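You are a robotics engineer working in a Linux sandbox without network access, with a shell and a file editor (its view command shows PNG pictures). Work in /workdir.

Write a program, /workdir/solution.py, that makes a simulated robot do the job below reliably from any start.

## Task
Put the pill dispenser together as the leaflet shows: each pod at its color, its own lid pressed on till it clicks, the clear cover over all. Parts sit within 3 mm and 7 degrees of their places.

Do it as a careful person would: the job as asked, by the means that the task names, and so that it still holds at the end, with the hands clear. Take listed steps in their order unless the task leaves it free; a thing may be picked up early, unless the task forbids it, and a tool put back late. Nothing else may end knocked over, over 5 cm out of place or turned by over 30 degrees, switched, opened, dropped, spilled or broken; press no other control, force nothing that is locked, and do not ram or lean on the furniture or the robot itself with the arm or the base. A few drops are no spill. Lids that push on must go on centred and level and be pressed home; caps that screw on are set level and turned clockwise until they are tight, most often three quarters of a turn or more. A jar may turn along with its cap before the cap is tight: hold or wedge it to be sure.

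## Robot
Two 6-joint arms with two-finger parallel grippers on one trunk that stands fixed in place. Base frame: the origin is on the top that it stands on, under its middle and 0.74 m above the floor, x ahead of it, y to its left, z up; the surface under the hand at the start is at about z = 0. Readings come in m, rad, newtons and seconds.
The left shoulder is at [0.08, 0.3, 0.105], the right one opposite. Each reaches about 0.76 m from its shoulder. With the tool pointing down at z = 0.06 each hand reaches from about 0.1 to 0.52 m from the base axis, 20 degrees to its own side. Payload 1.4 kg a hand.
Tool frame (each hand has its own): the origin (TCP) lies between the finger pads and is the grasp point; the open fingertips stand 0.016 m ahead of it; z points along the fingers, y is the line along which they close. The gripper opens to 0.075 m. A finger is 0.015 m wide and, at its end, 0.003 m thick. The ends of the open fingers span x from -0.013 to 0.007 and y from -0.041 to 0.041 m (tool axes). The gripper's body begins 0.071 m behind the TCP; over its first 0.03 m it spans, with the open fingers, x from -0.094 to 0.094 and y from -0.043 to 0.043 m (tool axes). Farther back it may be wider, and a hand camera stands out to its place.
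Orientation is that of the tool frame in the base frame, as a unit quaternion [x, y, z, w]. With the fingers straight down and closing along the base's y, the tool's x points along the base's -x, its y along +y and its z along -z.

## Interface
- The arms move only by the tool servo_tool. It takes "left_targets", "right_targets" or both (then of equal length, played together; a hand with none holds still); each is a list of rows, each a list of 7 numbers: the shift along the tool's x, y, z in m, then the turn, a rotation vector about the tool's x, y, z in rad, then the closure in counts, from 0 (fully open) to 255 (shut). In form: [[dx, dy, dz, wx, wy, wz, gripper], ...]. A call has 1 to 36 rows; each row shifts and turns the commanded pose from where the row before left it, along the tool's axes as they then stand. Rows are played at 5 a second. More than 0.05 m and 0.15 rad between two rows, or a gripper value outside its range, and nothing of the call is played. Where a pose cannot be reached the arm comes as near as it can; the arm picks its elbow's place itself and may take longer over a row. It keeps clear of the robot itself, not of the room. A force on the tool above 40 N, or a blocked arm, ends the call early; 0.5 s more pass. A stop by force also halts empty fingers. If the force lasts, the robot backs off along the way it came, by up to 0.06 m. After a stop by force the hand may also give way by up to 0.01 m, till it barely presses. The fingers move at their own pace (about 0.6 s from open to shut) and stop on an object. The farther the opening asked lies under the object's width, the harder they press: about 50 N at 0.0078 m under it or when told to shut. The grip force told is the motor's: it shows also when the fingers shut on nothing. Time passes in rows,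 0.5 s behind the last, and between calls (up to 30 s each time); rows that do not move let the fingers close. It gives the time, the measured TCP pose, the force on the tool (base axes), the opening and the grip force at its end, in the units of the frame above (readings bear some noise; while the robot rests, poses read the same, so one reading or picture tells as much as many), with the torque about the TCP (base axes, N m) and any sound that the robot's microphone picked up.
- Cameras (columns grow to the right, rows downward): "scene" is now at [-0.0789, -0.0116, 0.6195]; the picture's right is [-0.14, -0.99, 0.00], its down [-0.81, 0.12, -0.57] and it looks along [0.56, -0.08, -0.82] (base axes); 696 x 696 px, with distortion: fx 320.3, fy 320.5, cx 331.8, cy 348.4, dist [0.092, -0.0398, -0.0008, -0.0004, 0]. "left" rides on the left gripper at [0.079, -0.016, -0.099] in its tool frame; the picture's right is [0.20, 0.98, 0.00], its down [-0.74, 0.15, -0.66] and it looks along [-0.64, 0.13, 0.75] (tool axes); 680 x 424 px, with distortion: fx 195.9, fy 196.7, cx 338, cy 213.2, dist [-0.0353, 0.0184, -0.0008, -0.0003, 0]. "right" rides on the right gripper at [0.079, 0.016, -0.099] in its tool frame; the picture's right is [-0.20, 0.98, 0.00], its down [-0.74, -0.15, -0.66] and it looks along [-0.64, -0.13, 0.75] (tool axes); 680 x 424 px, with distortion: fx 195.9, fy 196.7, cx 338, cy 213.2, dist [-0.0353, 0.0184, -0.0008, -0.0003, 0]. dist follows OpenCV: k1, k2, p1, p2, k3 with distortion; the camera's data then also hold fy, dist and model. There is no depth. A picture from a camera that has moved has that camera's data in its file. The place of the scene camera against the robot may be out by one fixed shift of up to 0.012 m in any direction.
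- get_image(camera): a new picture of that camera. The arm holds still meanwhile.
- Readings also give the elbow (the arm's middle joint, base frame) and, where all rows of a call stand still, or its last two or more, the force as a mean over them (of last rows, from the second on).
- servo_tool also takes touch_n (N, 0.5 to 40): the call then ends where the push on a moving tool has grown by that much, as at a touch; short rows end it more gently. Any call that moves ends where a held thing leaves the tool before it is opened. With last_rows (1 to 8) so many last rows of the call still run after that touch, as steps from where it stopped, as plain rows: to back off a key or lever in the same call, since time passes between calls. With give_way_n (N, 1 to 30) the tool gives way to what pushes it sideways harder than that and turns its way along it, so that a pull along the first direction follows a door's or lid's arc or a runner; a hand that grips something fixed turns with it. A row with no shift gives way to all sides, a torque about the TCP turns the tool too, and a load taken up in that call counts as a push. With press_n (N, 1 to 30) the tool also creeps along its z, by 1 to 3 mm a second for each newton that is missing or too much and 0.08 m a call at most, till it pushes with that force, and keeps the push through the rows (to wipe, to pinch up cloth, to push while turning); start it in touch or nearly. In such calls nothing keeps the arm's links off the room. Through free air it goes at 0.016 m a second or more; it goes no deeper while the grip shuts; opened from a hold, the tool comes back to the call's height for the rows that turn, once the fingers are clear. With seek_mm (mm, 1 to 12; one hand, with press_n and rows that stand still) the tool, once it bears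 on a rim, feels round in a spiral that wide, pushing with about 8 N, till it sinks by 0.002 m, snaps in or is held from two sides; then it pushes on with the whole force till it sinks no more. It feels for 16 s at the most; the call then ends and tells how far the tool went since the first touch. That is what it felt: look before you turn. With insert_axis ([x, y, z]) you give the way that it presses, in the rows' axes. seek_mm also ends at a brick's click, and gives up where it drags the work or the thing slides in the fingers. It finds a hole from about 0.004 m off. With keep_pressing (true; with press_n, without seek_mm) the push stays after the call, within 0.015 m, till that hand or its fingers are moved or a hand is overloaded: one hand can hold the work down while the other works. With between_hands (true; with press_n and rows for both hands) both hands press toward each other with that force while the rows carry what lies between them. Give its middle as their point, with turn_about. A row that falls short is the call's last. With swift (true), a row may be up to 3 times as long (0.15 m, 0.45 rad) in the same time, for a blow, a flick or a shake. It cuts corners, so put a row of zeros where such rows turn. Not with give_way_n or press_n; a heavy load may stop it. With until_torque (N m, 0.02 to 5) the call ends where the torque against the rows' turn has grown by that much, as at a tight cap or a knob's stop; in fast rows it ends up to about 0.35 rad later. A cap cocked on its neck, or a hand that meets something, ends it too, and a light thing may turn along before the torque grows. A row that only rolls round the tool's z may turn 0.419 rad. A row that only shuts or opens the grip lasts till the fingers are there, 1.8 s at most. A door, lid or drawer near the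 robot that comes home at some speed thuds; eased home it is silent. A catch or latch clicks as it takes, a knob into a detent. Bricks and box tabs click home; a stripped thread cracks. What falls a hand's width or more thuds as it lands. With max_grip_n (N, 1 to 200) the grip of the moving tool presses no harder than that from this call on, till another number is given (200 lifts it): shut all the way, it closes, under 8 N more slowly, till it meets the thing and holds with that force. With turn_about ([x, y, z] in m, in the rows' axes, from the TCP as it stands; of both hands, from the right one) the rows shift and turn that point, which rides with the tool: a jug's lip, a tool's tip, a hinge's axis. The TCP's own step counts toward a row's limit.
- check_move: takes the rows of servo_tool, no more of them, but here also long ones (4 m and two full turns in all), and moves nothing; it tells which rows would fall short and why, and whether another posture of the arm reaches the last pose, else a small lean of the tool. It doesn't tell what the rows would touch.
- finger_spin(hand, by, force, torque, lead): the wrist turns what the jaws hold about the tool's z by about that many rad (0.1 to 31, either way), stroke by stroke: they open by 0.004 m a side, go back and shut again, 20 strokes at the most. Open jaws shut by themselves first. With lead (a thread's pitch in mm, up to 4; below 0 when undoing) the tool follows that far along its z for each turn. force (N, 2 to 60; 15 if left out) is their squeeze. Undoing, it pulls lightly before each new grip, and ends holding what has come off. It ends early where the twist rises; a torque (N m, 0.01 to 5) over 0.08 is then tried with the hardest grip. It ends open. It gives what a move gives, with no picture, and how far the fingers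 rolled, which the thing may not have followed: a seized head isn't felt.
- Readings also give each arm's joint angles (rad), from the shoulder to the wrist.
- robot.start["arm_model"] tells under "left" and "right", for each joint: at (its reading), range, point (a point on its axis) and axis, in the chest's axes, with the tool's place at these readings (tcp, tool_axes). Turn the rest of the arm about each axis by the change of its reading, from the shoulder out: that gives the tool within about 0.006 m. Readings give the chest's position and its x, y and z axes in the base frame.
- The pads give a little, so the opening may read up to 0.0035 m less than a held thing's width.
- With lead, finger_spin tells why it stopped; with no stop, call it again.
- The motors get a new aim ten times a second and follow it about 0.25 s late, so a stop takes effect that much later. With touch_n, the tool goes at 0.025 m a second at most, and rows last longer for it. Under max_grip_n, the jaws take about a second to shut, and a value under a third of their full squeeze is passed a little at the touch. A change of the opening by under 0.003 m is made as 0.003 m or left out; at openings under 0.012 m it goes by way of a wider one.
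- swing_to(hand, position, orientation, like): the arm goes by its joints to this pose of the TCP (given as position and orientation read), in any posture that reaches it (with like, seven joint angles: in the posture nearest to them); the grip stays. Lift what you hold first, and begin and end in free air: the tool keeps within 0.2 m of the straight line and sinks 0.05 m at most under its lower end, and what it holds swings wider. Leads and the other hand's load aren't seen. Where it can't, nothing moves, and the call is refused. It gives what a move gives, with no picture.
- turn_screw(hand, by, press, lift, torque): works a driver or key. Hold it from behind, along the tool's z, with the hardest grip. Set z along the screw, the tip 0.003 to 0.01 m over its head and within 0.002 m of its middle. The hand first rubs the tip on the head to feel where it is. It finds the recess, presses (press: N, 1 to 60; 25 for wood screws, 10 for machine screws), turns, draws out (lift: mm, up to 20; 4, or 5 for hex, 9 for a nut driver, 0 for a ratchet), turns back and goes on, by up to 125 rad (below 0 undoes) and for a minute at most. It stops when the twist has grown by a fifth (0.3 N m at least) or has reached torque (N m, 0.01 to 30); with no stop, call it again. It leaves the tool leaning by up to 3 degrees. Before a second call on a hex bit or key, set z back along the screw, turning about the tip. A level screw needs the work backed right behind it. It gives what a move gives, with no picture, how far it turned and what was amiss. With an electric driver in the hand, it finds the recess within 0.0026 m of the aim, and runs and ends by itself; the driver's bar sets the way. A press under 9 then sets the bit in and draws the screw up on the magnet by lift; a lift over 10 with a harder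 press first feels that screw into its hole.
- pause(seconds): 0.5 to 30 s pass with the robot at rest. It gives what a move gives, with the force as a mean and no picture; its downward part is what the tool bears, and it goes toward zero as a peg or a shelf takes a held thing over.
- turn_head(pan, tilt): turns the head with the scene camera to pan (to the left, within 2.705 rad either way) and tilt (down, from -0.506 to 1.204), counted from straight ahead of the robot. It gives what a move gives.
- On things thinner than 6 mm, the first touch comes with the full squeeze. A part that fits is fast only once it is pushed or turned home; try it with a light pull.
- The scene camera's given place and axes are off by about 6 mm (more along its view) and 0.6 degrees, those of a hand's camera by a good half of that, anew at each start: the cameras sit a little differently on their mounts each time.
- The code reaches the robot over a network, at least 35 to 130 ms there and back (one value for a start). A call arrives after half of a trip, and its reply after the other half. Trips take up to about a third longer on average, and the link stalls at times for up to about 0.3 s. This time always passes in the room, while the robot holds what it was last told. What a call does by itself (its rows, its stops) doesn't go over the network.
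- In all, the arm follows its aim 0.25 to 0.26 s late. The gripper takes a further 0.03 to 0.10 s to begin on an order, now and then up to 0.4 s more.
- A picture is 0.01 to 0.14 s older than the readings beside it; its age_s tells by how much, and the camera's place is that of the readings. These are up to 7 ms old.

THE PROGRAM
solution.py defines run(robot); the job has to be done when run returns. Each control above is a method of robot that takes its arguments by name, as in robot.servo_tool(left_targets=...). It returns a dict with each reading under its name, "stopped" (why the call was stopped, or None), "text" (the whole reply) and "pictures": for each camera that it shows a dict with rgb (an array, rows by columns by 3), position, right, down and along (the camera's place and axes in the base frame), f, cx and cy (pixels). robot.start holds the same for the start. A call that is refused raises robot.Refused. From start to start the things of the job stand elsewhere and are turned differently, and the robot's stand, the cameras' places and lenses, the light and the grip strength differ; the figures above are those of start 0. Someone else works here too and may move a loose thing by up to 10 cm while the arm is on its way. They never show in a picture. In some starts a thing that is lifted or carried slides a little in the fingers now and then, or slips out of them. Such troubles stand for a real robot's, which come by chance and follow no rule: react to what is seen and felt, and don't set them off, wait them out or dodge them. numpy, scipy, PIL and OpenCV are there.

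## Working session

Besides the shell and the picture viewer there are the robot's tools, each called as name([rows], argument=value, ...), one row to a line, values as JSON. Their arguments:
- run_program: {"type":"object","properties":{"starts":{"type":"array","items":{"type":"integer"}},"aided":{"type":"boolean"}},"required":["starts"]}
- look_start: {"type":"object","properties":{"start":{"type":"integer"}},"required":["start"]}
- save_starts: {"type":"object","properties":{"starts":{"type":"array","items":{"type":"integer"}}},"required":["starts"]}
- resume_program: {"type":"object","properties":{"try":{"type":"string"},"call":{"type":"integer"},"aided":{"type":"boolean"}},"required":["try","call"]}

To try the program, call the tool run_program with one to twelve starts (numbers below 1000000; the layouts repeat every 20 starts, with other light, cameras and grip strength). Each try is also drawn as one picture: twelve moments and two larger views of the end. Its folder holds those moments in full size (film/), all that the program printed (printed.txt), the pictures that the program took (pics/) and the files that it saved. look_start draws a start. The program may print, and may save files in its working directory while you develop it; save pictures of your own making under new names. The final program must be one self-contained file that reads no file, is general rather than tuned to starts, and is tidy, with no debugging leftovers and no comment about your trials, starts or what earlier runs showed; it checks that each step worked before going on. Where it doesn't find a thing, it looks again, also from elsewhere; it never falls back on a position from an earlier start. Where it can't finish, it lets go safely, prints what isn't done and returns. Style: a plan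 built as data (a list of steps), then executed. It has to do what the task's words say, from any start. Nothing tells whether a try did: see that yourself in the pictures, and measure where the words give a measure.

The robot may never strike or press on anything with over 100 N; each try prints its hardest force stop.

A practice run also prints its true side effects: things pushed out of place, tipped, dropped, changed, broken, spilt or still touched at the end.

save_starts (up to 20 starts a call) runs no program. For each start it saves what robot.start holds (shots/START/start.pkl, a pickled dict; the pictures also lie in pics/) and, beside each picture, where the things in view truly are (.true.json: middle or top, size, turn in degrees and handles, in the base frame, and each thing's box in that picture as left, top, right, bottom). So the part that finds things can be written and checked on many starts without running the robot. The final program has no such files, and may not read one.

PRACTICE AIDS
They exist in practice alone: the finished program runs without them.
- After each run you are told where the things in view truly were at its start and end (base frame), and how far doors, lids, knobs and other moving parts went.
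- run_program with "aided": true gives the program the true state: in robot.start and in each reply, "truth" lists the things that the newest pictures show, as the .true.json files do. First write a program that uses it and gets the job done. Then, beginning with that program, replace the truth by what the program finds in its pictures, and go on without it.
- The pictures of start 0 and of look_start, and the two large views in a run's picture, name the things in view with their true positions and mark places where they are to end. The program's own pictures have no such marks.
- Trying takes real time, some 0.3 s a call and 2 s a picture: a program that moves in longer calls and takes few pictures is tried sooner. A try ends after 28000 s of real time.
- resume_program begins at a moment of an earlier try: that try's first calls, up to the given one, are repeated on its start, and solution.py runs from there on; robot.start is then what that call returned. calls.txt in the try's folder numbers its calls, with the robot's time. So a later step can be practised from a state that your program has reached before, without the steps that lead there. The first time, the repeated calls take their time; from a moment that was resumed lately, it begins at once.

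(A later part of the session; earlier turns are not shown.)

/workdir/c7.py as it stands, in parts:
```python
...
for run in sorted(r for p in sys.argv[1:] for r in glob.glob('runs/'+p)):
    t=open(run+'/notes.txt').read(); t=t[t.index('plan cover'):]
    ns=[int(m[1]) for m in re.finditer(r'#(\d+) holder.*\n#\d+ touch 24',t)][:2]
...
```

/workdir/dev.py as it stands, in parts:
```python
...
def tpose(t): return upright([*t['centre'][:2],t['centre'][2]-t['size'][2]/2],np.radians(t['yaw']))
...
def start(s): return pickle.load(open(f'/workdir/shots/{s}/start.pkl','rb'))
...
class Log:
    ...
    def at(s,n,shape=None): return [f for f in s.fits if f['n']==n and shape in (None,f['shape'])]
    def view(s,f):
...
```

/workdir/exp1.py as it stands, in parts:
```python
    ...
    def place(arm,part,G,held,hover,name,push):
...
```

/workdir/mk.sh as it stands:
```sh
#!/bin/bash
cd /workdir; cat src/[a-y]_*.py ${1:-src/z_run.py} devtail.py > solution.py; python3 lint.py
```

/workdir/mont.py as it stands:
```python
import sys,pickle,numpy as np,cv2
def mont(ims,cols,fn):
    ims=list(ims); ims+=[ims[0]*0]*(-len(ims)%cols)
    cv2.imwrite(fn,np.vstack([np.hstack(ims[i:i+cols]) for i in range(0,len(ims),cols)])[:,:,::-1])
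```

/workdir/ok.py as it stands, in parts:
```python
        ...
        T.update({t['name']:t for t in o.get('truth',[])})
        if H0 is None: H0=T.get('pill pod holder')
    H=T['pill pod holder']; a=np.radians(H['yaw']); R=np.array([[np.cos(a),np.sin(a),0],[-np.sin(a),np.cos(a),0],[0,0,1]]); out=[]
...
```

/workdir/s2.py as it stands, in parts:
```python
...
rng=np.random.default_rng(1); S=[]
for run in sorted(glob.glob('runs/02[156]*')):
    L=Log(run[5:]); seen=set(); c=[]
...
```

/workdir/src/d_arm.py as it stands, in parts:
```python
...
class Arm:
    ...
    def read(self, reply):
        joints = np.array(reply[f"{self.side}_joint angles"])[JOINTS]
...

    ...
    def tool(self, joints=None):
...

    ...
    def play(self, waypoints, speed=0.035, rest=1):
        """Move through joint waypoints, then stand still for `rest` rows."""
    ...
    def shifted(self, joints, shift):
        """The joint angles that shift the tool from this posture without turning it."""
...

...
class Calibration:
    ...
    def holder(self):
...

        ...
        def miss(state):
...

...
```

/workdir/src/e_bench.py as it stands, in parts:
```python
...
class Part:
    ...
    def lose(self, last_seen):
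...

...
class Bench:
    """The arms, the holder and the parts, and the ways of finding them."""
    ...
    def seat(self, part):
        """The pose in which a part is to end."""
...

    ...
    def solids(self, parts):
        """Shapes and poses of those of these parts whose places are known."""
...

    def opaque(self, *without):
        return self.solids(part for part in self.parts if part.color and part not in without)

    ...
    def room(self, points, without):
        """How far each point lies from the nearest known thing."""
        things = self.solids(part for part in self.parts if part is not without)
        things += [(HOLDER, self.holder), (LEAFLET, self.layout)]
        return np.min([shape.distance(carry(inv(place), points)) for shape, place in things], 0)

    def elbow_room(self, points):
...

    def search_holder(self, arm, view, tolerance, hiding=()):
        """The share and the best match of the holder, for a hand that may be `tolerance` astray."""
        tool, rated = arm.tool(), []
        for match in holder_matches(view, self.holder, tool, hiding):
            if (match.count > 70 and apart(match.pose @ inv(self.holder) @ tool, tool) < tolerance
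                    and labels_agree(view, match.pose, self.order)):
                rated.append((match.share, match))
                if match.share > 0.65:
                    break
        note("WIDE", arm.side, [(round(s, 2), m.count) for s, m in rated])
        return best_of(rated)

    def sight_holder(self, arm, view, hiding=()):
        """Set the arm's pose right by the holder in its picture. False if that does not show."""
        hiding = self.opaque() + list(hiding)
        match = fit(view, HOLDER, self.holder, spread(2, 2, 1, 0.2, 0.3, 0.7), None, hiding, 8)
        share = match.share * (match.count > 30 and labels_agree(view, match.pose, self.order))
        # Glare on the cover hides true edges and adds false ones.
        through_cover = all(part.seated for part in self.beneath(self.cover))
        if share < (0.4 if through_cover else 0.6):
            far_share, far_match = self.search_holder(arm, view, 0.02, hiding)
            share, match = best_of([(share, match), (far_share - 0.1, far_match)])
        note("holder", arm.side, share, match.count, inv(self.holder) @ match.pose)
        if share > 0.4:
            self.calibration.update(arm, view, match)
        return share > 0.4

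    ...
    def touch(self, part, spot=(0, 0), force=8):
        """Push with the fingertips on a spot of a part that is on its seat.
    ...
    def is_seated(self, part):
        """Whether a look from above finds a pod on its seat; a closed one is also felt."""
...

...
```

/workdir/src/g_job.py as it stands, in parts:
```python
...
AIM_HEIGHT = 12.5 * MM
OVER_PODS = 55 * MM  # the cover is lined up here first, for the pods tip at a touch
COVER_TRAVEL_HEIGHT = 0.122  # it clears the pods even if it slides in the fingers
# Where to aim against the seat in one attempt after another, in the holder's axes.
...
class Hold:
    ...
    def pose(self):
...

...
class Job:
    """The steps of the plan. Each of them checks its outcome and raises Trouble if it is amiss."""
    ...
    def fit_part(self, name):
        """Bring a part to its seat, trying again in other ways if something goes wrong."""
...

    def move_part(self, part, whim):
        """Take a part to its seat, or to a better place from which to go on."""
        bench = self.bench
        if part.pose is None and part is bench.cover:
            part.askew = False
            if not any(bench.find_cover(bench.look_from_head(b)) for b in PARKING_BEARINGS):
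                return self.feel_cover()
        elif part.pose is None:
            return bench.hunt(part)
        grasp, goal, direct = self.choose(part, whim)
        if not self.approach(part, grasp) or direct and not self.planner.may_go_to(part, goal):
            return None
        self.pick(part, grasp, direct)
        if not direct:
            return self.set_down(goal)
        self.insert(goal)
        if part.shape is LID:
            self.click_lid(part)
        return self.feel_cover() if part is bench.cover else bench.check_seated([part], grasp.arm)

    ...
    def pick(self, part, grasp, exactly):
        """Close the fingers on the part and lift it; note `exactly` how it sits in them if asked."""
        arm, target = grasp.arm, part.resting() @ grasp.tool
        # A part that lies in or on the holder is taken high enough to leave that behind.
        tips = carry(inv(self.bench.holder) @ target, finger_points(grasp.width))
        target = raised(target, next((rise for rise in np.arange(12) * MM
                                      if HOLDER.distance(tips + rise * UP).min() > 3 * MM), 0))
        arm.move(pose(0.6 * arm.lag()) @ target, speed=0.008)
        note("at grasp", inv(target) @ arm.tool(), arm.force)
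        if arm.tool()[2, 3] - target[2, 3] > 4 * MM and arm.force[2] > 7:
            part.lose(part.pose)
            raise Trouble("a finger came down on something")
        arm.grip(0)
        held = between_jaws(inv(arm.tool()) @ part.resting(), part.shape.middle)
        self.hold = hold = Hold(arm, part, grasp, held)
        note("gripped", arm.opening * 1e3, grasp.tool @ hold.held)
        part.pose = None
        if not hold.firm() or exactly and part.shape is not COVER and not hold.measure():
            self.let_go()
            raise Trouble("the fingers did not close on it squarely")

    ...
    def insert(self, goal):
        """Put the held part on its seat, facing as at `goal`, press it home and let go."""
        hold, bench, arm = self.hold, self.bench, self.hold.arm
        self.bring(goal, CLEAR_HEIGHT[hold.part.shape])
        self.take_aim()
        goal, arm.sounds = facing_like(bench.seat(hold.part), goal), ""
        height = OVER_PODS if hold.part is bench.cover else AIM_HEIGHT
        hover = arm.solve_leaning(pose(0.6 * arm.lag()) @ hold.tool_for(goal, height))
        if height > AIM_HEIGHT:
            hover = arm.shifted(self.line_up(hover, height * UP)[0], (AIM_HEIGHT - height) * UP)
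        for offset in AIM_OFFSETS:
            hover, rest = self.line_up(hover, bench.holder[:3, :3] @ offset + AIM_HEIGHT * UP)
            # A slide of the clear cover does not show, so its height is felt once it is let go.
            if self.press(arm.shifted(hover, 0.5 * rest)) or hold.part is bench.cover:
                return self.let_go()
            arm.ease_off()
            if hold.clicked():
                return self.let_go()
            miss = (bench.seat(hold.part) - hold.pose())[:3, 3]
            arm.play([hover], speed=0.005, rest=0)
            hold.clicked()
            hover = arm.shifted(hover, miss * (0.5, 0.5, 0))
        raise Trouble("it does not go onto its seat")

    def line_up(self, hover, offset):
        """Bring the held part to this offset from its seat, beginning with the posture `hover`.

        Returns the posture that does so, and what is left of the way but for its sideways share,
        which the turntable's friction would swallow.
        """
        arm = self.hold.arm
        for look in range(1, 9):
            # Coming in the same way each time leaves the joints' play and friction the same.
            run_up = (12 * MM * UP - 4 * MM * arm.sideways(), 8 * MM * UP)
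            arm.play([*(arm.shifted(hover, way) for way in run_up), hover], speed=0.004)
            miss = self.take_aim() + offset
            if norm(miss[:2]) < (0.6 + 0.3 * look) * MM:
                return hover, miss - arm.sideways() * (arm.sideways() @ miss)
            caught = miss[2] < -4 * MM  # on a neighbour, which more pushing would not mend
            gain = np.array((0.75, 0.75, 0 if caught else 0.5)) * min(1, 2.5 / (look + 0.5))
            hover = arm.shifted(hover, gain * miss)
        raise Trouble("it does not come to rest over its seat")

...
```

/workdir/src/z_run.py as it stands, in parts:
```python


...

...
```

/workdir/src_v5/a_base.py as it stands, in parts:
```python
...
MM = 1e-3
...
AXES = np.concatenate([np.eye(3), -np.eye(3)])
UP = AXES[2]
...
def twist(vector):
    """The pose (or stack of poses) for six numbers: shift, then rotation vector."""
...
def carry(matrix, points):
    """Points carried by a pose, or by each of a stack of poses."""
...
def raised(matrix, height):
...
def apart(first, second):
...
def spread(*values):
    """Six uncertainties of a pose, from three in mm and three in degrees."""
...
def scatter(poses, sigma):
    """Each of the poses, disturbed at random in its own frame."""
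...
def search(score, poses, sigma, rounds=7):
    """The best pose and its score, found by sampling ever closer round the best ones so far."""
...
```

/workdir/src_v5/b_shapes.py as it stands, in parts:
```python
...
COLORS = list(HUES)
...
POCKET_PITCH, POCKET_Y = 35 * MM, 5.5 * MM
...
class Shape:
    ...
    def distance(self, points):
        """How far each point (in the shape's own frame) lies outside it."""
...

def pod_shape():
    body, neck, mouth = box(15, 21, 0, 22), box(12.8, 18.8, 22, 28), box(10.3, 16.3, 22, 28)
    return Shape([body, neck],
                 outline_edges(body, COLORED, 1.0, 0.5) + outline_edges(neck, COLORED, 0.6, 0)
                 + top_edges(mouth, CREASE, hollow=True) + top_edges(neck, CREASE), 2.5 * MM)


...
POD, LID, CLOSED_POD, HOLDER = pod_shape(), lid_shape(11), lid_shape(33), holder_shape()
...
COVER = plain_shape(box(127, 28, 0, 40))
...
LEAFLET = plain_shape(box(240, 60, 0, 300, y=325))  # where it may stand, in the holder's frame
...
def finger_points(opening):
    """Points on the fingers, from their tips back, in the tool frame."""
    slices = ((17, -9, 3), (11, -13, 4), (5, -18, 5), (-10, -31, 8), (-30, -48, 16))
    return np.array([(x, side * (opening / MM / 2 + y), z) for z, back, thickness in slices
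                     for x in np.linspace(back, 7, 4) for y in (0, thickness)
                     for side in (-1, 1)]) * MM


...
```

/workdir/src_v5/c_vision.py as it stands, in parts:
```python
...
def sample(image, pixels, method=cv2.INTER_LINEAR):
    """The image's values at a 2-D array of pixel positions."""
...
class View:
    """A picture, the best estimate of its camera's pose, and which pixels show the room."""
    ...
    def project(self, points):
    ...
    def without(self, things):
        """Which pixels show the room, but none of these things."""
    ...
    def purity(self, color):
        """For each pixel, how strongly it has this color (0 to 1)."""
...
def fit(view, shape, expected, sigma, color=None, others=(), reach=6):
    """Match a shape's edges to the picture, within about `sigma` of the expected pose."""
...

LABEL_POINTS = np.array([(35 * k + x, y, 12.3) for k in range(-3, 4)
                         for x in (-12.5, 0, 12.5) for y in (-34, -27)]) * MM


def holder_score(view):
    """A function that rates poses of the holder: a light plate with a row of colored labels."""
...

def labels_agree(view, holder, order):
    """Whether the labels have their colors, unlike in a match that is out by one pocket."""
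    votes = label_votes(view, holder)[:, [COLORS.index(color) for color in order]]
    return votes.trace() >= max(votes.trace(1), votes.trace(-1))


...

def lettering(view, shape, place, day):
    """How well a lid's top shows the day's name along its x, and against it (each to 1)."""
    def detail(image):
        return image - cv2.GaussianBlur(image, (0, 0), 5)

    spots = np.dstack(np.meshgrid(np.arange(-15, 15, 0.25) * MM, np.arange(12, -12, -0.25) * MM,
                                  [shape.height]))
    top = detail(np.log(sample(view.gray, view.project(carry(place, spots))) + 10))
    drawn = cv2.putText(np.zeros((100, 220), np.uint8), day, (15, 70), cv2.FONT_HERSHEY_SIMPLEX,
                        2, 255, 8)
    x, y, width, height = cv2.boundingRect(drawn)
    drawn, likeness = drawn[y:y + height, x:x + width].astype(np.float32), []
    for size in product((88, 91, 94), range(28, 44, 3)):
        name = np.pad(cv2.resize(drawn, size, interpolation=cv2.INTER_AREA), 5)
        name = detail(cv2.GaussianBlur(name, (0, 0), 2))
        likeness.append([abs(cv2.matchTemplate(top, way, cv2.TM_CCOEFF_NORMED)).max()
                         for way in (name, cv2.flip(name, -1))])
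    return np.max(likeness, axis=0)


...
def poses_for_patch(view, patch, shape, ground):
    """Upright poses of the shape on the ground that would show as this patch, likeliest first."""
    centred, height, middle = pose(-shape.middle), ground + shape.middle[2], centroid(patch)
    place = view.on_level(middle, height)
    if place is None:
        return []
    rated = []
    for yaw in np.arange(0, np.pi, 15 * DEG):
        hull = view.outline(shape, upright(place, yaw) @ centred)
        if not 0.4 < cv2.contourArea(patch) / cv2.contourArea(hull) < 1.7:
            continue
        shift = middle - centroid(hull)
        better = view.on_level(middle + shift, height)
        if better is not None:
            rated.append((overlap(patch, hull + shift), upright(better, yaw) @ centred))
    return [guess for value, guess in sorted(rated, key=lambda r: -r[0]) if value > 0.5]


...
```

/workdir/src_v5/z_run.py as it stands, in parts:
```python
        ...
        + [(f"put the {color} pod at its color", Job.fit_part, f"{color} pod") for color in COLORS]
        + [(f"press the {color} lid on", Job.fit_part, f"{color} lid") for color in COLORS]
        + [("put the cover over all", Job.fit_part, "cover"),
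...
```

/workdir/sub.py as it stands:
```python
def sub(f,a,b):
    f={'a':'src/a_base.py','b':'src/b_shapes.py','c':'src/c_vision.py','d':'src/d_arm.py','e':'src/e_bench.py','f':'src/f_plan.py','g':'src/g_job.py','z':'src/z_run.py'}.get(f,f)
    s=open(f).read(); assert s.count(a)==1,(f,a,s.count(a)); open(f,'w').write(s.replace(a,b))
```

```bash
cd /workdir && cat > s3.py <<'E'
exec(open('dev.py').read())
S=pickle.load(open('hs.pkl','rb')); rng=np.random.default_rng(2); res=[]
st=start(0)
class R: start=st
B=Bench(R); B.order=COLORS
class C:
    def update(s,arm,view,m): s.m=m
k=int(sys.argv[1]); t=time.time()
for i,(run,f,pic,side) in enumerate(S):
    d=rng.normal(size=6)*spread(4,5,2,1.2,.7,.5)
    if i%2!=k: continue
    v=View(pic,f['cam'],f['wb']); v.clear=np.unpackbits(f['clear'])[:v.clear.size].reshape(v.clear.shape).astype('float32')
    arm=B.arms[side=='right']; tool=f['cam']@inv(arm.mount); arm.tool=lambda tool=tool: tool
    piv=pose(carry(inv(f['pose']),tool[:3,3]))
    B.calibration=C(); B.calibration.holder=f['pose']@piv@twist(d)@inv(piv)
    ok=B.sight_holder(arm,v,[(globals()[a],B.holder@inv(f['pose'])@b) for a,b in f['others']])
    tip=carry(tool,(0,0,.025))
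    e=(carry(inv(B.calibration.m.pose),tip)-carry(inv(f['pose']),tip))*1e3 if ok else np.full(3,99.)
    res.append(norm(e[:2]))
    if res[-1]>2.5: print(i,run,f['n'],(d[:3]*1e3).round(),e.round(1),round(B.calibration.m.share,2) if ok else '',B.calibration.m.count if ok else '',round(f['share'],2))
res=np.array(res); print('n',len(res),'>1.5',(res>1.5).sum(),'>2.5',(res>2.5).sum(),'>5',(res>5).sum(),'none',(res>90).sum(),'t',time.time()-t)
E
(OMP_NUM_THREADS=1 python3 s3.py 0 > /tmp/o0 & OMP_NUM_THREADS=1 python3 s3.py 1 > /tmp/o1; wait); cat /tmp/o0 /tmp/o1
```

```text
8 44 440 [-7.  6.  2.] [10.5 -1.2 -0.7] 0.81 91 0.91
18 46 105 [ 7. -5.  2.] [-9.3 -0.5 -0.5] 0.67 143 0.94
22 46 220 [ 5. -4.  1.] [-7.9 -0.5  0.7] 0.68 100 0.88
40 49 346 [-6.  3.  0.] [99. 99. 99.]   0.83
42 49 334 [-5. -2. -2.] [99. 99. 99.]   0.75
46 49 628 [ 3. -3.  3.] [-6.6  0.6 -0.3] 0.63 161 0.74
56 51 259 [-4.  1.  1.] [ 4.8 -0.1 -1.3] 0.77 117 0.78
78 59 441 [-2. -6.  3.] [2.5 0.2 0.6] 0.8 105 0.93
84 60 531 [ 6. -2.  1.] [-9.2  0.7 -1.1] 0.71 156 0.82
86 60 592 [-5.  9.  1.] [99. 99. 99.]   0.77
92 61 180 [ 8.  1. -3.] [-7.5 -0.1 -0.6] 0.81 121 0.92
102 62 266 [-7. -4.  1.] [ 7.5  0.4 -0.1] 0.72 107 0.86
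128 63 319 [ 9. -0. -0.] [-7.8  0.8 -0.3] 0.78 120 0.88
130 63 335 [3. 4. 2.] [ 1.7  2.  -0.9] 0.85 139 0.88
144 65 470 [ 4.  3. -4.] [-1.3 -7.5  2.7] 0.42 51 0.78
148 65 302 [-6. -1. -1.] [6.4 0.5 1.1] 0.73 129 0.75
156 66 451 [-12.  -3.  -1.] [11.8  0.2  0.1] 0.72 98 0.83
158 66 423 [ 4. -8.  0.] [99. 99. 99.]   0.8
168 69 208 [ 8. -4. -1.] [-6.4  0.  -0.3] 0.67 123 0.85
190 72 281 [-3. -3.  1.] [ 6.6 -1.1 -1.3] 0.62 115 0.85
n 96 >1.5 30 >2.5 20 >5 17 none 4 t 21.875805139541626
9 44 578 [0. 5. 5.] [9.9 1.9 2. ] 0.67 206 0.78
41 49 329 [-5. -9. -1.] [  3.1  -3.3 -13.7] 0.69 143 0.81
45 49 264 [-3. -1.  0.] [99. 99. 99.]   0.73
53 50 503 [ 2. 11. -3.] [-13.6  -1.2  -3.4] 0.73 72 0.84
61 51 235 [-5.  5. -4.] [ 5.5 -1.9 -0.6] 0.73 95 0.9
71 55 36 [ 0.  2. -2.] [-0.2  2.9 -0.1] 0.82 146 0.88
91 61 418 [-8.  0. -2.] [10.2 -0.5  0.6] 0.71 110 0.77
117 67 628 [  6. -11.   0.] [99. 99. 99.]   0.78
123 70 508 [-4.  2. -1.] [ 9.1 -1.7 -1.2] 0.75 100 0.91
133 63 269 [-6. -2. -2.] [ 5.5  0.1 -0. ] 0.65 121 0.87
147 65 145 [7. 0. 2.] [-9.5 -0.4 -0.5] 0.8 102 0.87
151 65 309 [6. 2. 2.] [-4.2 -0.2 -0.3] 0.67 104 0.76
157 66 283 [-9.  2.  0.] [ 7.5  0.3 -0.7] 0.77 117 0.85
191 72 279 [ 8.  5. -1.] [-7.5  0.5  0.1] 0.69 88 0.84
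n 96 >1.5 19 >2.5 14 >5 11 none 2 t 20.04559063911438
```

```bash
cd /workdir && cat > s4.py <<'E'
exec(open('dev.py').read())
import re
S=[]
for run in sorted(glob.glob('runs/02[156]*')):
    L=Log(run[5:]); H=None; Hs={}
    for n,(_,_,o) in enumerate(L.log,1):
        for t in o.get('truth',[]):
            if t['name']=='pill pod holder': H=t
        Hs[n]=H
    for l in open(run+'/notes.txt'):
        w=l.split()
        if len(w)<2: continue
        if w[1]=='plan': k=0; name=w[2:4]
        if w[1]=='miss' and name[0]!='cover' and ' T[' in l:
            n=int(w[0][1:]); v=np.array([float(x) for x in re.search('<(.*?)>',l)[1].split()]); T=np.array(eval(re.search(r'T(\[.*?\])',l)[1]))*MM
            p=carry(inv(tpose(Hs[n])),T)*1e3-(35*(COLORS.index(name[0])-3),5.5,0)
            e=v[:2]-p[:2]; F=L.at(n,'HOLDER')
            S.append(dict(run=run[5:],n=n,k=k,name=name,e=e,p=p,f=F[0],nf=len(F),pic=L.pic(n) if abs(e[0])>2.5 or n%10==0 else None,side=L.log[n-1][1]['camera'])); k+=1
E=np.array([s['e'] for s in S]); K=np.array([s['k'] for s in S])
for k in (0,1,2): print(k,(K==k).sum(),np.percentile(abs(E[K==k]),[50,90,97,99,100],axis=0).T.round(1).tolist())
for s in S:
    if abs(s['e'][0])>3: print(s['run'],s['n'],s['k'],s['name'],s['e'].round(1),s['p'][:2].round(1),round(s['f']['share'],2),s['nf'])
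pickle.dump([s for s in S if s['pic']],open('hs2.pkl','wb'))
E
python3 s4.py | head -70
```

```text
0 337 [[0.6, 1.5, 2.0, 3.2, 14.6], [0.5, 1.0, 1.3, 1.6, 2.2]]
1 337 [[0.6, 1.6, 2.1, 2.3, 3.8], [0.4, 1.0, 1.3, 1.4, 1.7]]
2 292 [[0.6, 1.5, 2.1, 2.4, 3.6], [0.4, 1.0, 1.4, 1.5, 1.9]]
021_start46 204 1 ['purple', 'pod'] [ 3.1 -0.2] [-2.5  2.6] 0.99 1
021_start47 203 0 ['purple', 'pod'] [3.2 0.7] [ 1.3 -1.4] 0.71 1
021_start47 205 1 ['purple', 'pod'] [3.  0.8] [-8.6 -0.2] 0.83 1
021_start47 496 0 ['purple', 'lid'] [ 3.2 -0.6] [-1.7 -1.1] 0.71 1
025_start55 271 0 ['red', 'lid'] [6.4 1.1] [-2.  -8.5] 0.64 1
026_start64 346 0 ['teal', 'lid'] [4.  0.1] [-2.5 -1.3] 0.89 1
026_start64 348 1 ['teal', 'lid'] [3.8 0.6] [-2.5 -1.3] 0.92 1
026_start64 350 2 ['teal', 'lid'] [ 3.6 -0.3] [-3.3  0.8] 0.91 1
026_start71 184 0 ['purple', 'pod'] [14.6 -1.2] [-5.7  5.9] 0.4 10
```

```bash
cd /workdir && cat > s5.py <<'E'
exec(open('dev.py').read())
def label_points(xs,ys=(-34.5,-26.7)): return np.array([[(35*k+x,y,12.3) for x in xs for y in ys] for k in range(-3,4)])*MM
INS=label_points((-14,-12.5,12.5,14)); OUT=label_points((-16.3,-17.8,17.8,16.3))
def scan(view,place,order,others):
    shifts=np.arange(-17,17.1,.5)*MM; poses=place@pose(shifts[:,None]*AXES[0]); clear=view.without(others); tot=0; cnt=0
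    for k,c in enumerate(order):
        a,b=view.project(carry(poses,INS[k])),view.project(carry(poses,OUT[k]))
        seen=sample(clear,a)*sample(clear,b); p=view.purity(c)
        tot=tot+((sample(p,a)-sample(p,b))*seen).sum(1); cnt=cnt+seen.sum(1)
    sc=tot/np.maximum(cnt,12)
    return shifts[sc.argmax()]*1e3,sc.max(),sc[34],cnt[sc.argmax()]
def mk(f,pic):
    v=View(pic,f['cam'],f['wb']); v.clear=np.unpackbits(f['clear'])[:v.clear.size].reshape(v.clear.shape).astype('float32'); return v
R=[]
for i,(run,f,pic,side) in enumerate(pickle.load(open('hs.pkl','rb'))):
    d=f['pose']@inv(f['expected'])
    r=scan(mk(f,pic),f['pose'],COLORS,[(globals()[a],d@b) for a,b in f['others']]); R.append(r)
    if abs(r[0])>1.4 or r[1]<.12: print(i,run,f['n'],np.round(r,2),round(f['share'],2))
print(np.percentile(R,[0,2,10,50,90,98,100],axis=0))
for s in pickle.load(open('hs2.pkl','rb')):
    f=s['f']; d=f['pose']@inv(f['expected'])
    if abs(s['e'][0])>2.5: print(s['run'],s['n'],s['e'].round(1),np.round(scan(mk(f,s['pic']),f['pose'],COLORS,[(globals()[a],d@b) for a,b in f['others']]),2))
E
python3 s5.py
```

```text
45 49 264 [-17.   0.   0.   0.] 0.73
86 60 592 [-0.5   0.04  0.03 52.87] 0.77
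112 67 576 [ 0.5   0.06  0.05 56.  ] 0.78
[[-17.     0.     0.     0.  ]
 [ -0.5    0.13   0.11   8.  ]
 [ -0.5    0.28   0.28  12.  ]
 [  0.     0.43   0.42  26.  ]
 [  0.     0.51   0.51  36.  ]
 [  0.5    0.55   0.55  56.  ]
 [  1.     0.56   0.56  56.  ]]
021_start46 204 [ 3.1 -0.2] [ 0.    0.43  0.43 20.  ]
021_start47 203 [3.2 0.7] [ 0.    0.35  0.35 24.  ]
021_start47 205 [3.  0.8] [ 0.    0.36  0.36 26.  ]
021_start47 207 [2.8 0.4] [ 0.   0.4  0.4 25. ]
021_start47 496 [ 3.2 -0.6] [ 0.    0.23  0.23 10.07]
025_start55 271 [6.4 1.1] [ 7.    0.48 -0.01 26.41]
025_start61 206 [ 2.9 -0.4] [ 0.    0.46  0.46 20.  ]
025_start67 556 [ 2.5 -0.4] [0.  0.2 0.2 9. ]
026_start64 346 [4.  0.1] [ 0.    0.42  0.42 30.22]
026_start64 348 [3.8 0.6] [ 0.    0.44  0.44 29.04]
026_start64 350 [ 3.6 -0.3] [ 0.    0.45  0.45 27.72]
026_start71 184 [14.6 -1.2] [ 0.    0.21  0.21 21.  ]
```

```bash
cd /workdir && cat > e1_.py <<'E'
from sub import sub
s=open('src/c_vision.py').read()
a=s.index('def labels_agree('); b=s.index('def lettering(')
s=s[:a]+'''def label_shift(view, holder, order, others):
    """How far along the row the labels' colors show from where this pose of the holder has them."""
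    shifts = np.arange(-90, 91) * 0.5 * MM
    poses, clear = holder @ pose(shifts[:, None] * AXES[0]), view.without(others)
    votes = count = 0
    for color, inside, outside in zip(order, label_points(-14, -12.5, 12.5, 14),
                                      label_points(-16.3, -17.8, 17.8, 16.3)):
        first, second = view.project(carry(poses, inside)), view.project(carry(poses, outside))
        seen, purity = sample(clear, first) * sample(clear, second), view.purity(color)
        votes += ((sample(purity, first) - sample(purity, second)) * seen).sum(1)
        count += seen.sum(1)
    return shifts[np.argmax(votes / np.maximum(count, 12) + 0.1 * (shifts == 0))]


def fit_holder(view, expected, sigma, order, others, reach):
    """Match the holder. Its long edges fit anywhere along the row; the labels settle where."""
    match = fit(view, HOLDER, expected, sigma, None, others, reach)
    shift = label_shift(view, match.pose, order, others)
    if shift:
        return fit(view, HOLDER, match.pose @ pose((shift, 0, 0)), sigma, None, others, 5)
    return match


def holder_matches(view, expected, tool, order, others):
    """Matches of the holder to a hand's view: first where it is expected, then farther off."""
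    yield fit_holder(view, expected, spread(4, 4, 4, 1.5, 1.5, 1.5), order, others, 8)
    swayed = scatter(np.tile(tool, (6000, 1, 1)), spread(10, 10, 8, 3, 3, 2))
    guess, _ = search(holder_score(view), swayed @ inv(tool) @ expected, spread(4, 4, 4, 2, 2, 1))
    for pockets, reach in product((0, -1, 1), (8, 12, 16)):
        place, sigma = guess @ pose((pockets * POCKET_PITCH, 0, 0)), spread(8, 8, 8, 5, 4, 3)
        place = fit_holder(view, place, sigma, order, others, reach).pose
        yield fit_holder(view, place, sigma, order, others, 5)


'''+s[b:]
open('src/c_vision.py','w').write(s)
sub('c','''LABEL_POINTS = np.array([(35 * k + x, y, 12.3) for k in range(-3, 4)
                         for x in (-12.5, 0, 12.5) for y in (-34, -27)]) * MM
''','''def label_points(*offsets):
    """For each label, points along its upper and lower margin, so many mm from its middle."""
    return np.array([[(35 * k + x, y, 12.3) for x in offsets for y in (-34.3, -26.9)]
                     for k in range(-3, 4)]) * MM


LABEL_POINTS = label_points(-12.5, 0, 12.5).reshape(-1, 3)
''')
sub('e','''        tool, rated = arm.tool(), []
        for match in holder_matches(view, self.holder, tool, hiding):
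            if (match.count > 70 and apart(match.pose @ inv(self.holder) @ tool, tool) < tolerance
                    and labels_agree(view, match.pose, self.order)):
''','''        rated = []
        for match in holder_matches(view, self.holder, arm.tool(), self.order, hiding):
            if match.count > 70 and self.astray(arm, match) < tolerance:
''')
sub('e','''    def search_holder(self''','''    def astray(self, arm, match):
        """How far the hand is from where it is taken to be, going by a match of the holder."""
        return apart(match.pose @ inv(self.holder) @ arm.tool(), arm.tool())

    def search_holder(self''')
sub('e','''        match = fit(view, HOLDER, self.holder, spread(2, 2, 1, 0.2, 0.3, 0.7), None, hiding, 8)
        share = match.share * (match.count > 30 and labels_agree(view, match.pose, self.order))
''','''        match = fit_holder(view, self.holder, spread(2, 2, 1, 0.2, 0.3, 0.7), self.order, hiding, 8)
        share = match.share * (match.count > 30 and self.astray(arm, match) < 0.02)
''')
E
python3 e1_.py; (OMP_NUM_THREADS=1 python3 s3.py 0 > /tmp/o0 & OMP_NUM_THREADS=1 python3 s3.py 1 > /tmp/o1; wait); cat /tmp/o0 /tmp/o1
```

```text
42 49 334 [-5. -2. -2.] [-1.6 -2.1  2. ] 0.71 42 0.75
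74 59 548 [-8. -6. -1.] [ 0.5  4.2 -2. ] 0.85 178 0.73
130 63 335 [3. 4. 2.] [ 1.6  2.  -1. ] 0.86 140 0.88
144 65 470 [ 4.  3. -4.] [-1.3 -7.5  2.7] 0.43 52 0.78
158 66 423 [ 4. -8.  0.] [99. 99. 99.]   0.8
162 68 545 [1. 4. 1.] [99. 99. 99.]   0.82
n 96 >1.5 17 >2.5 6 >5 3 none 2 t 19.313076972961426
9 44 578 [0. 5. 5.] [ 0.   3.9 -0.9] 0.79 262 0.78
45 49 264 [-3. -1.  0.] [99. 99. 99.]   0.73
71 55 36 [ 0.  2. -2.] [-0.3  2.9 -0.1] 0.82 145 0.88
111 65 38 [7. 8. 0.] [-3.5 -2.8  8.1] 0.69 99 0.83
117 67 628 [  6. -11.   0.] [ 0.5 12.7 -6.3] 0.66 161 0.78
n 96 >1.5 13 >2.5 5 >5 2 none 1 t 20.064232349395752
```

```bash
cd /workdir && cat > s6.py <<'E'
exec(open('dev.py').read())
N=0
for run in sorted(glob.glob('runs/02[1-6]*'))[int(sys.argv[1])::2]:
    L=Log(run[5:]); by={}
    for f in L.fits:
        if f['shape']=='HOLDER' and L.log[f['n']-1][1].get('camera')!='scene': by.setdefault(f['n'],[]).append(f)
    for n,F in by.items():
        f=max(F,key=lambda f:f['share'])
        if f['share']<.45: continue
        N+=1; s=label_shift(L.view(f),f['pose'],COLORS,[(globals()[a],b) for a,b in f['others']])
        if s: print(run[5:],n,s*1e3,round(f['share'],2),len(F))
print(N)
E
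(OMP_NUM_THREADS=1 python3 s6.py 0 > /tmp/o0 & OMP_NUM_THREADS=1 python3 s6.py 1 > /tmp/o1; wait); cat /tmp/o0 /tmp/o1
```

```text
022_start51 150 -35.0 0.89 10
022_start51 152 -10.0 0.69 4
025_start55 188 27.0 0.61 20
025_start55 271 7.0 0.64 1
026_start71 16 -9.5 0.65 1
026_start71 184 11.5 0.84 10
1396
021_start51 16 -7.5 0.67 1
021_start51 213 11.0 0.82 6
1424
```

```bash
cd /workdir && cat > e1_.py <<'E'
from sub import sub
sub('g','''OVER_PODS = 55 * MM  # the cover is lined up here first, for the pods tip at a touch
''','''# A part that goes down beside or over pods is first lined up above them, for they tip at a touch.
OVER_PODS = {POD: 34 * MM, CLOSED_POD: 38 * MM, COVER: 55 * MM}
''')
sub('g','''        height = OVER_PODS if hold.part is bench.cover else AIM_HEIGHT
''','''        height = OVER_PODS.get(hold.part.shape, AIM_HEIGHT)
''')
sub('g','''            hover = arm.shifted(self.line_up(hover, height * UP)[0], (AIM_HEIGHT - height) * UP)
''','''            hover, rest = self.line_up(hover, height * UP, tolerance=1.2 * MM)
            hover = arm.shifted(hover, 0.5 * rest + (AIM_HEIGHT - height) * UP)
''')
sub('g','''    def line_up(self, hover, offset):''','''    def line_up(self, hover, offset, tolerance=0.6 * MM):''')
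sub('g','''< (0.6 + 0.3 * look) * MM:''','''< tolerance + 0.3 * MM * look:''')
sub('g','''            caught = miss[2] < -4 * MM  # on a neighbour, which more pushing would not mend
            gain = np.array((0.75, 0.75, 0 if caught else 0.5)) * min(1, 2.5 / (look + 0.5))
            hover = arm.shifted(hover, gain * miss)
''','''            if miss[2] < -4 * MM:  # it may have caught on a neighbour, so lift it off that first
                arm.play([arm.shifted(hover, (10 * MM - miss[2]) * UP)], speed=0.004, rest=0)
                miss[2] = 0
            hover = arm.shifted(hover, miss * (0.75, 0.75, 0.5) * min(1, 2.5 / (look + 0.5)))
''')
sub('g','''        # A part that lies in or on the holder is taken high enough to leave that behind.
        tips = carry(inv(self.bench.holder) @ target, finger_points(grasp.width))
        target = raised(target, next((rise for rise in np.arange(12) * MM
                                      if HOLDER.distance(tips + rise * UP).min() > 3 * MM), 0))
''','''        # A part that lies in or on the holder is taken high enough to leave the rest behind.
        tips, rest = carry(target, finger_points(grasp.width)), self.bench.assembly()
        target = raised(target, next((rise for rise in np.arange(13) * MM
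                                      if distance_from(rest, tips + rise * UP).min() > 3 * MM), 0))
''')
sub('g','''    def move_part(self, part, whim):''','''    def review_pods(self):
        """Look at each pod once more, and fit it anew if a neighbour has tipped it meanwhile."""
        for pod in self.bench.pods.values():
            if pod.seated and not self.bench.is_seated(pod):
                pod.lose(self.bench.seat(pod))
                self.fit_part(pod.name)

    def move_part(self, part, whim):''')
sub('z','''        + [(f"press the {color} lid on"''','''        + [("see that all pods stand upright", Job.review_pods)]
        + [(f"press the {color} lid on"''')
sub('e','''        things += [(HOLDER, self.holder), (LEAFLET, self.layout)]
        return np.min([shape.distance(carry(inv(place), points)) for shape, place in things], 0)
''','''        return distance_from([*things, (HOLDER, self.holder), (LEAFLET, self.layout)], points)
''')
sub('e','''    def opaque(self, *without):''','''    def assembly(self):
        return [(HOLDER, self.holder), *self.solids(part for part in self.parts if part.seated)]

    def opaque(self, *without):''')
sub('b','''def pod_shape():''','''def distance_from(things, points):
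    """How far each point lies from the nearest of the things, given as (shape, pose)."""
    return np.min([shape.distance(carry(inv(place), points)) for shape, place in things], 0)


def pod_shape():''')
sub('b','''    slices = ((17, -9, 3), (11, -13, 4), (5, -18, 5), (-10, -31, 8), (-30, -48, 16))''','''    slices = ((17, -9, 3), (11, -13, 4), (5, -18, 5), (0, -22, 6), (-10, -31, 8), (-30, -48, 16))''')
E
python3 e1_.py; grep -n "CLOSED_POD" src/*.py | cut -c1-140
```

```text
src/b_shapes.py:129:POD, LID, CLOSED_POD, HOLDER = pod_shape(), lid_shape(11), lid_shape(33), holder_shape()
src/e_bench.py:5:SEAT_HEIGHT = {POD: 12 * MM, LID: 34 * MM, CLOSED_POD: 12 * MM, COVER: 12 * MM}
src/e_bench.py:6:SURE = {POD: 0.43, LID: 0.34, CLOSED_POD: 0.34, COVER: 0.43}  # only an upright part rates so
src/e_bench.py:14:    shape: Shape  # a lid that has clicked on is one piece with its pod, a CLOSED_POD
src/e_bench.py:31:        self.shape = CLOSED_POD
src/e_bench.py:75:        closed = [self.twin(lid) for lid in self.lids.values() if lid.shape is CLOSED_POD]
src/f_plan.py:33:        depth = -4 * MM if shape is CLOSED_POD and up[2] == 1 else 3 * MM
src/g_job.py:6:CLEAR_HEIGHT = {POD: 35 * MM, LID: 19 * MM, CLOSED_POD: 38 * MM, COVER: 70 * MM}
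src/g_job.py:9:OVER_PODS = {POD: 34 * MM, CLOSED_POD: 38 * MM, COVER: 55 * MM}
src/g_job.py:15:RIM_GAP = {POD: 4.4 * MM, LID: 5 * MM, CLOSED_POD: 5 * MM, COVER: 5.5 * MM}
src/g_job.py:58:        self.held = self.held @ pose((LID.height - CLOSED_POD.height) * UP)
```

```bash
cd /workdir && cat > e1_.py <<'E'
from sub import sub
sub('g','''        """Look at each pod once more, and fit it anew if a neighbour has tipped it meanwhile."""
        for pod in self.bench.pods.values():
            if pod.seated and not self.bench.is_seated(pod):
                pod.lose(self.bench.seat(pod))
''','''        """Look at the open pods once more, and fit anew any that a neighbour has tipped."""
        bench = self.bench
        if any(lid.shape is CLOSED_POD for lid in bench.lids.values()):
            return
        for pod in bench.pods.values():
            if pod.seated and not bench.is_seated(pod):
                pod.lose(bench.seat(pod))
''')
E
python3 e1_.py; ./mk.sh
```

```text
(no output)
```

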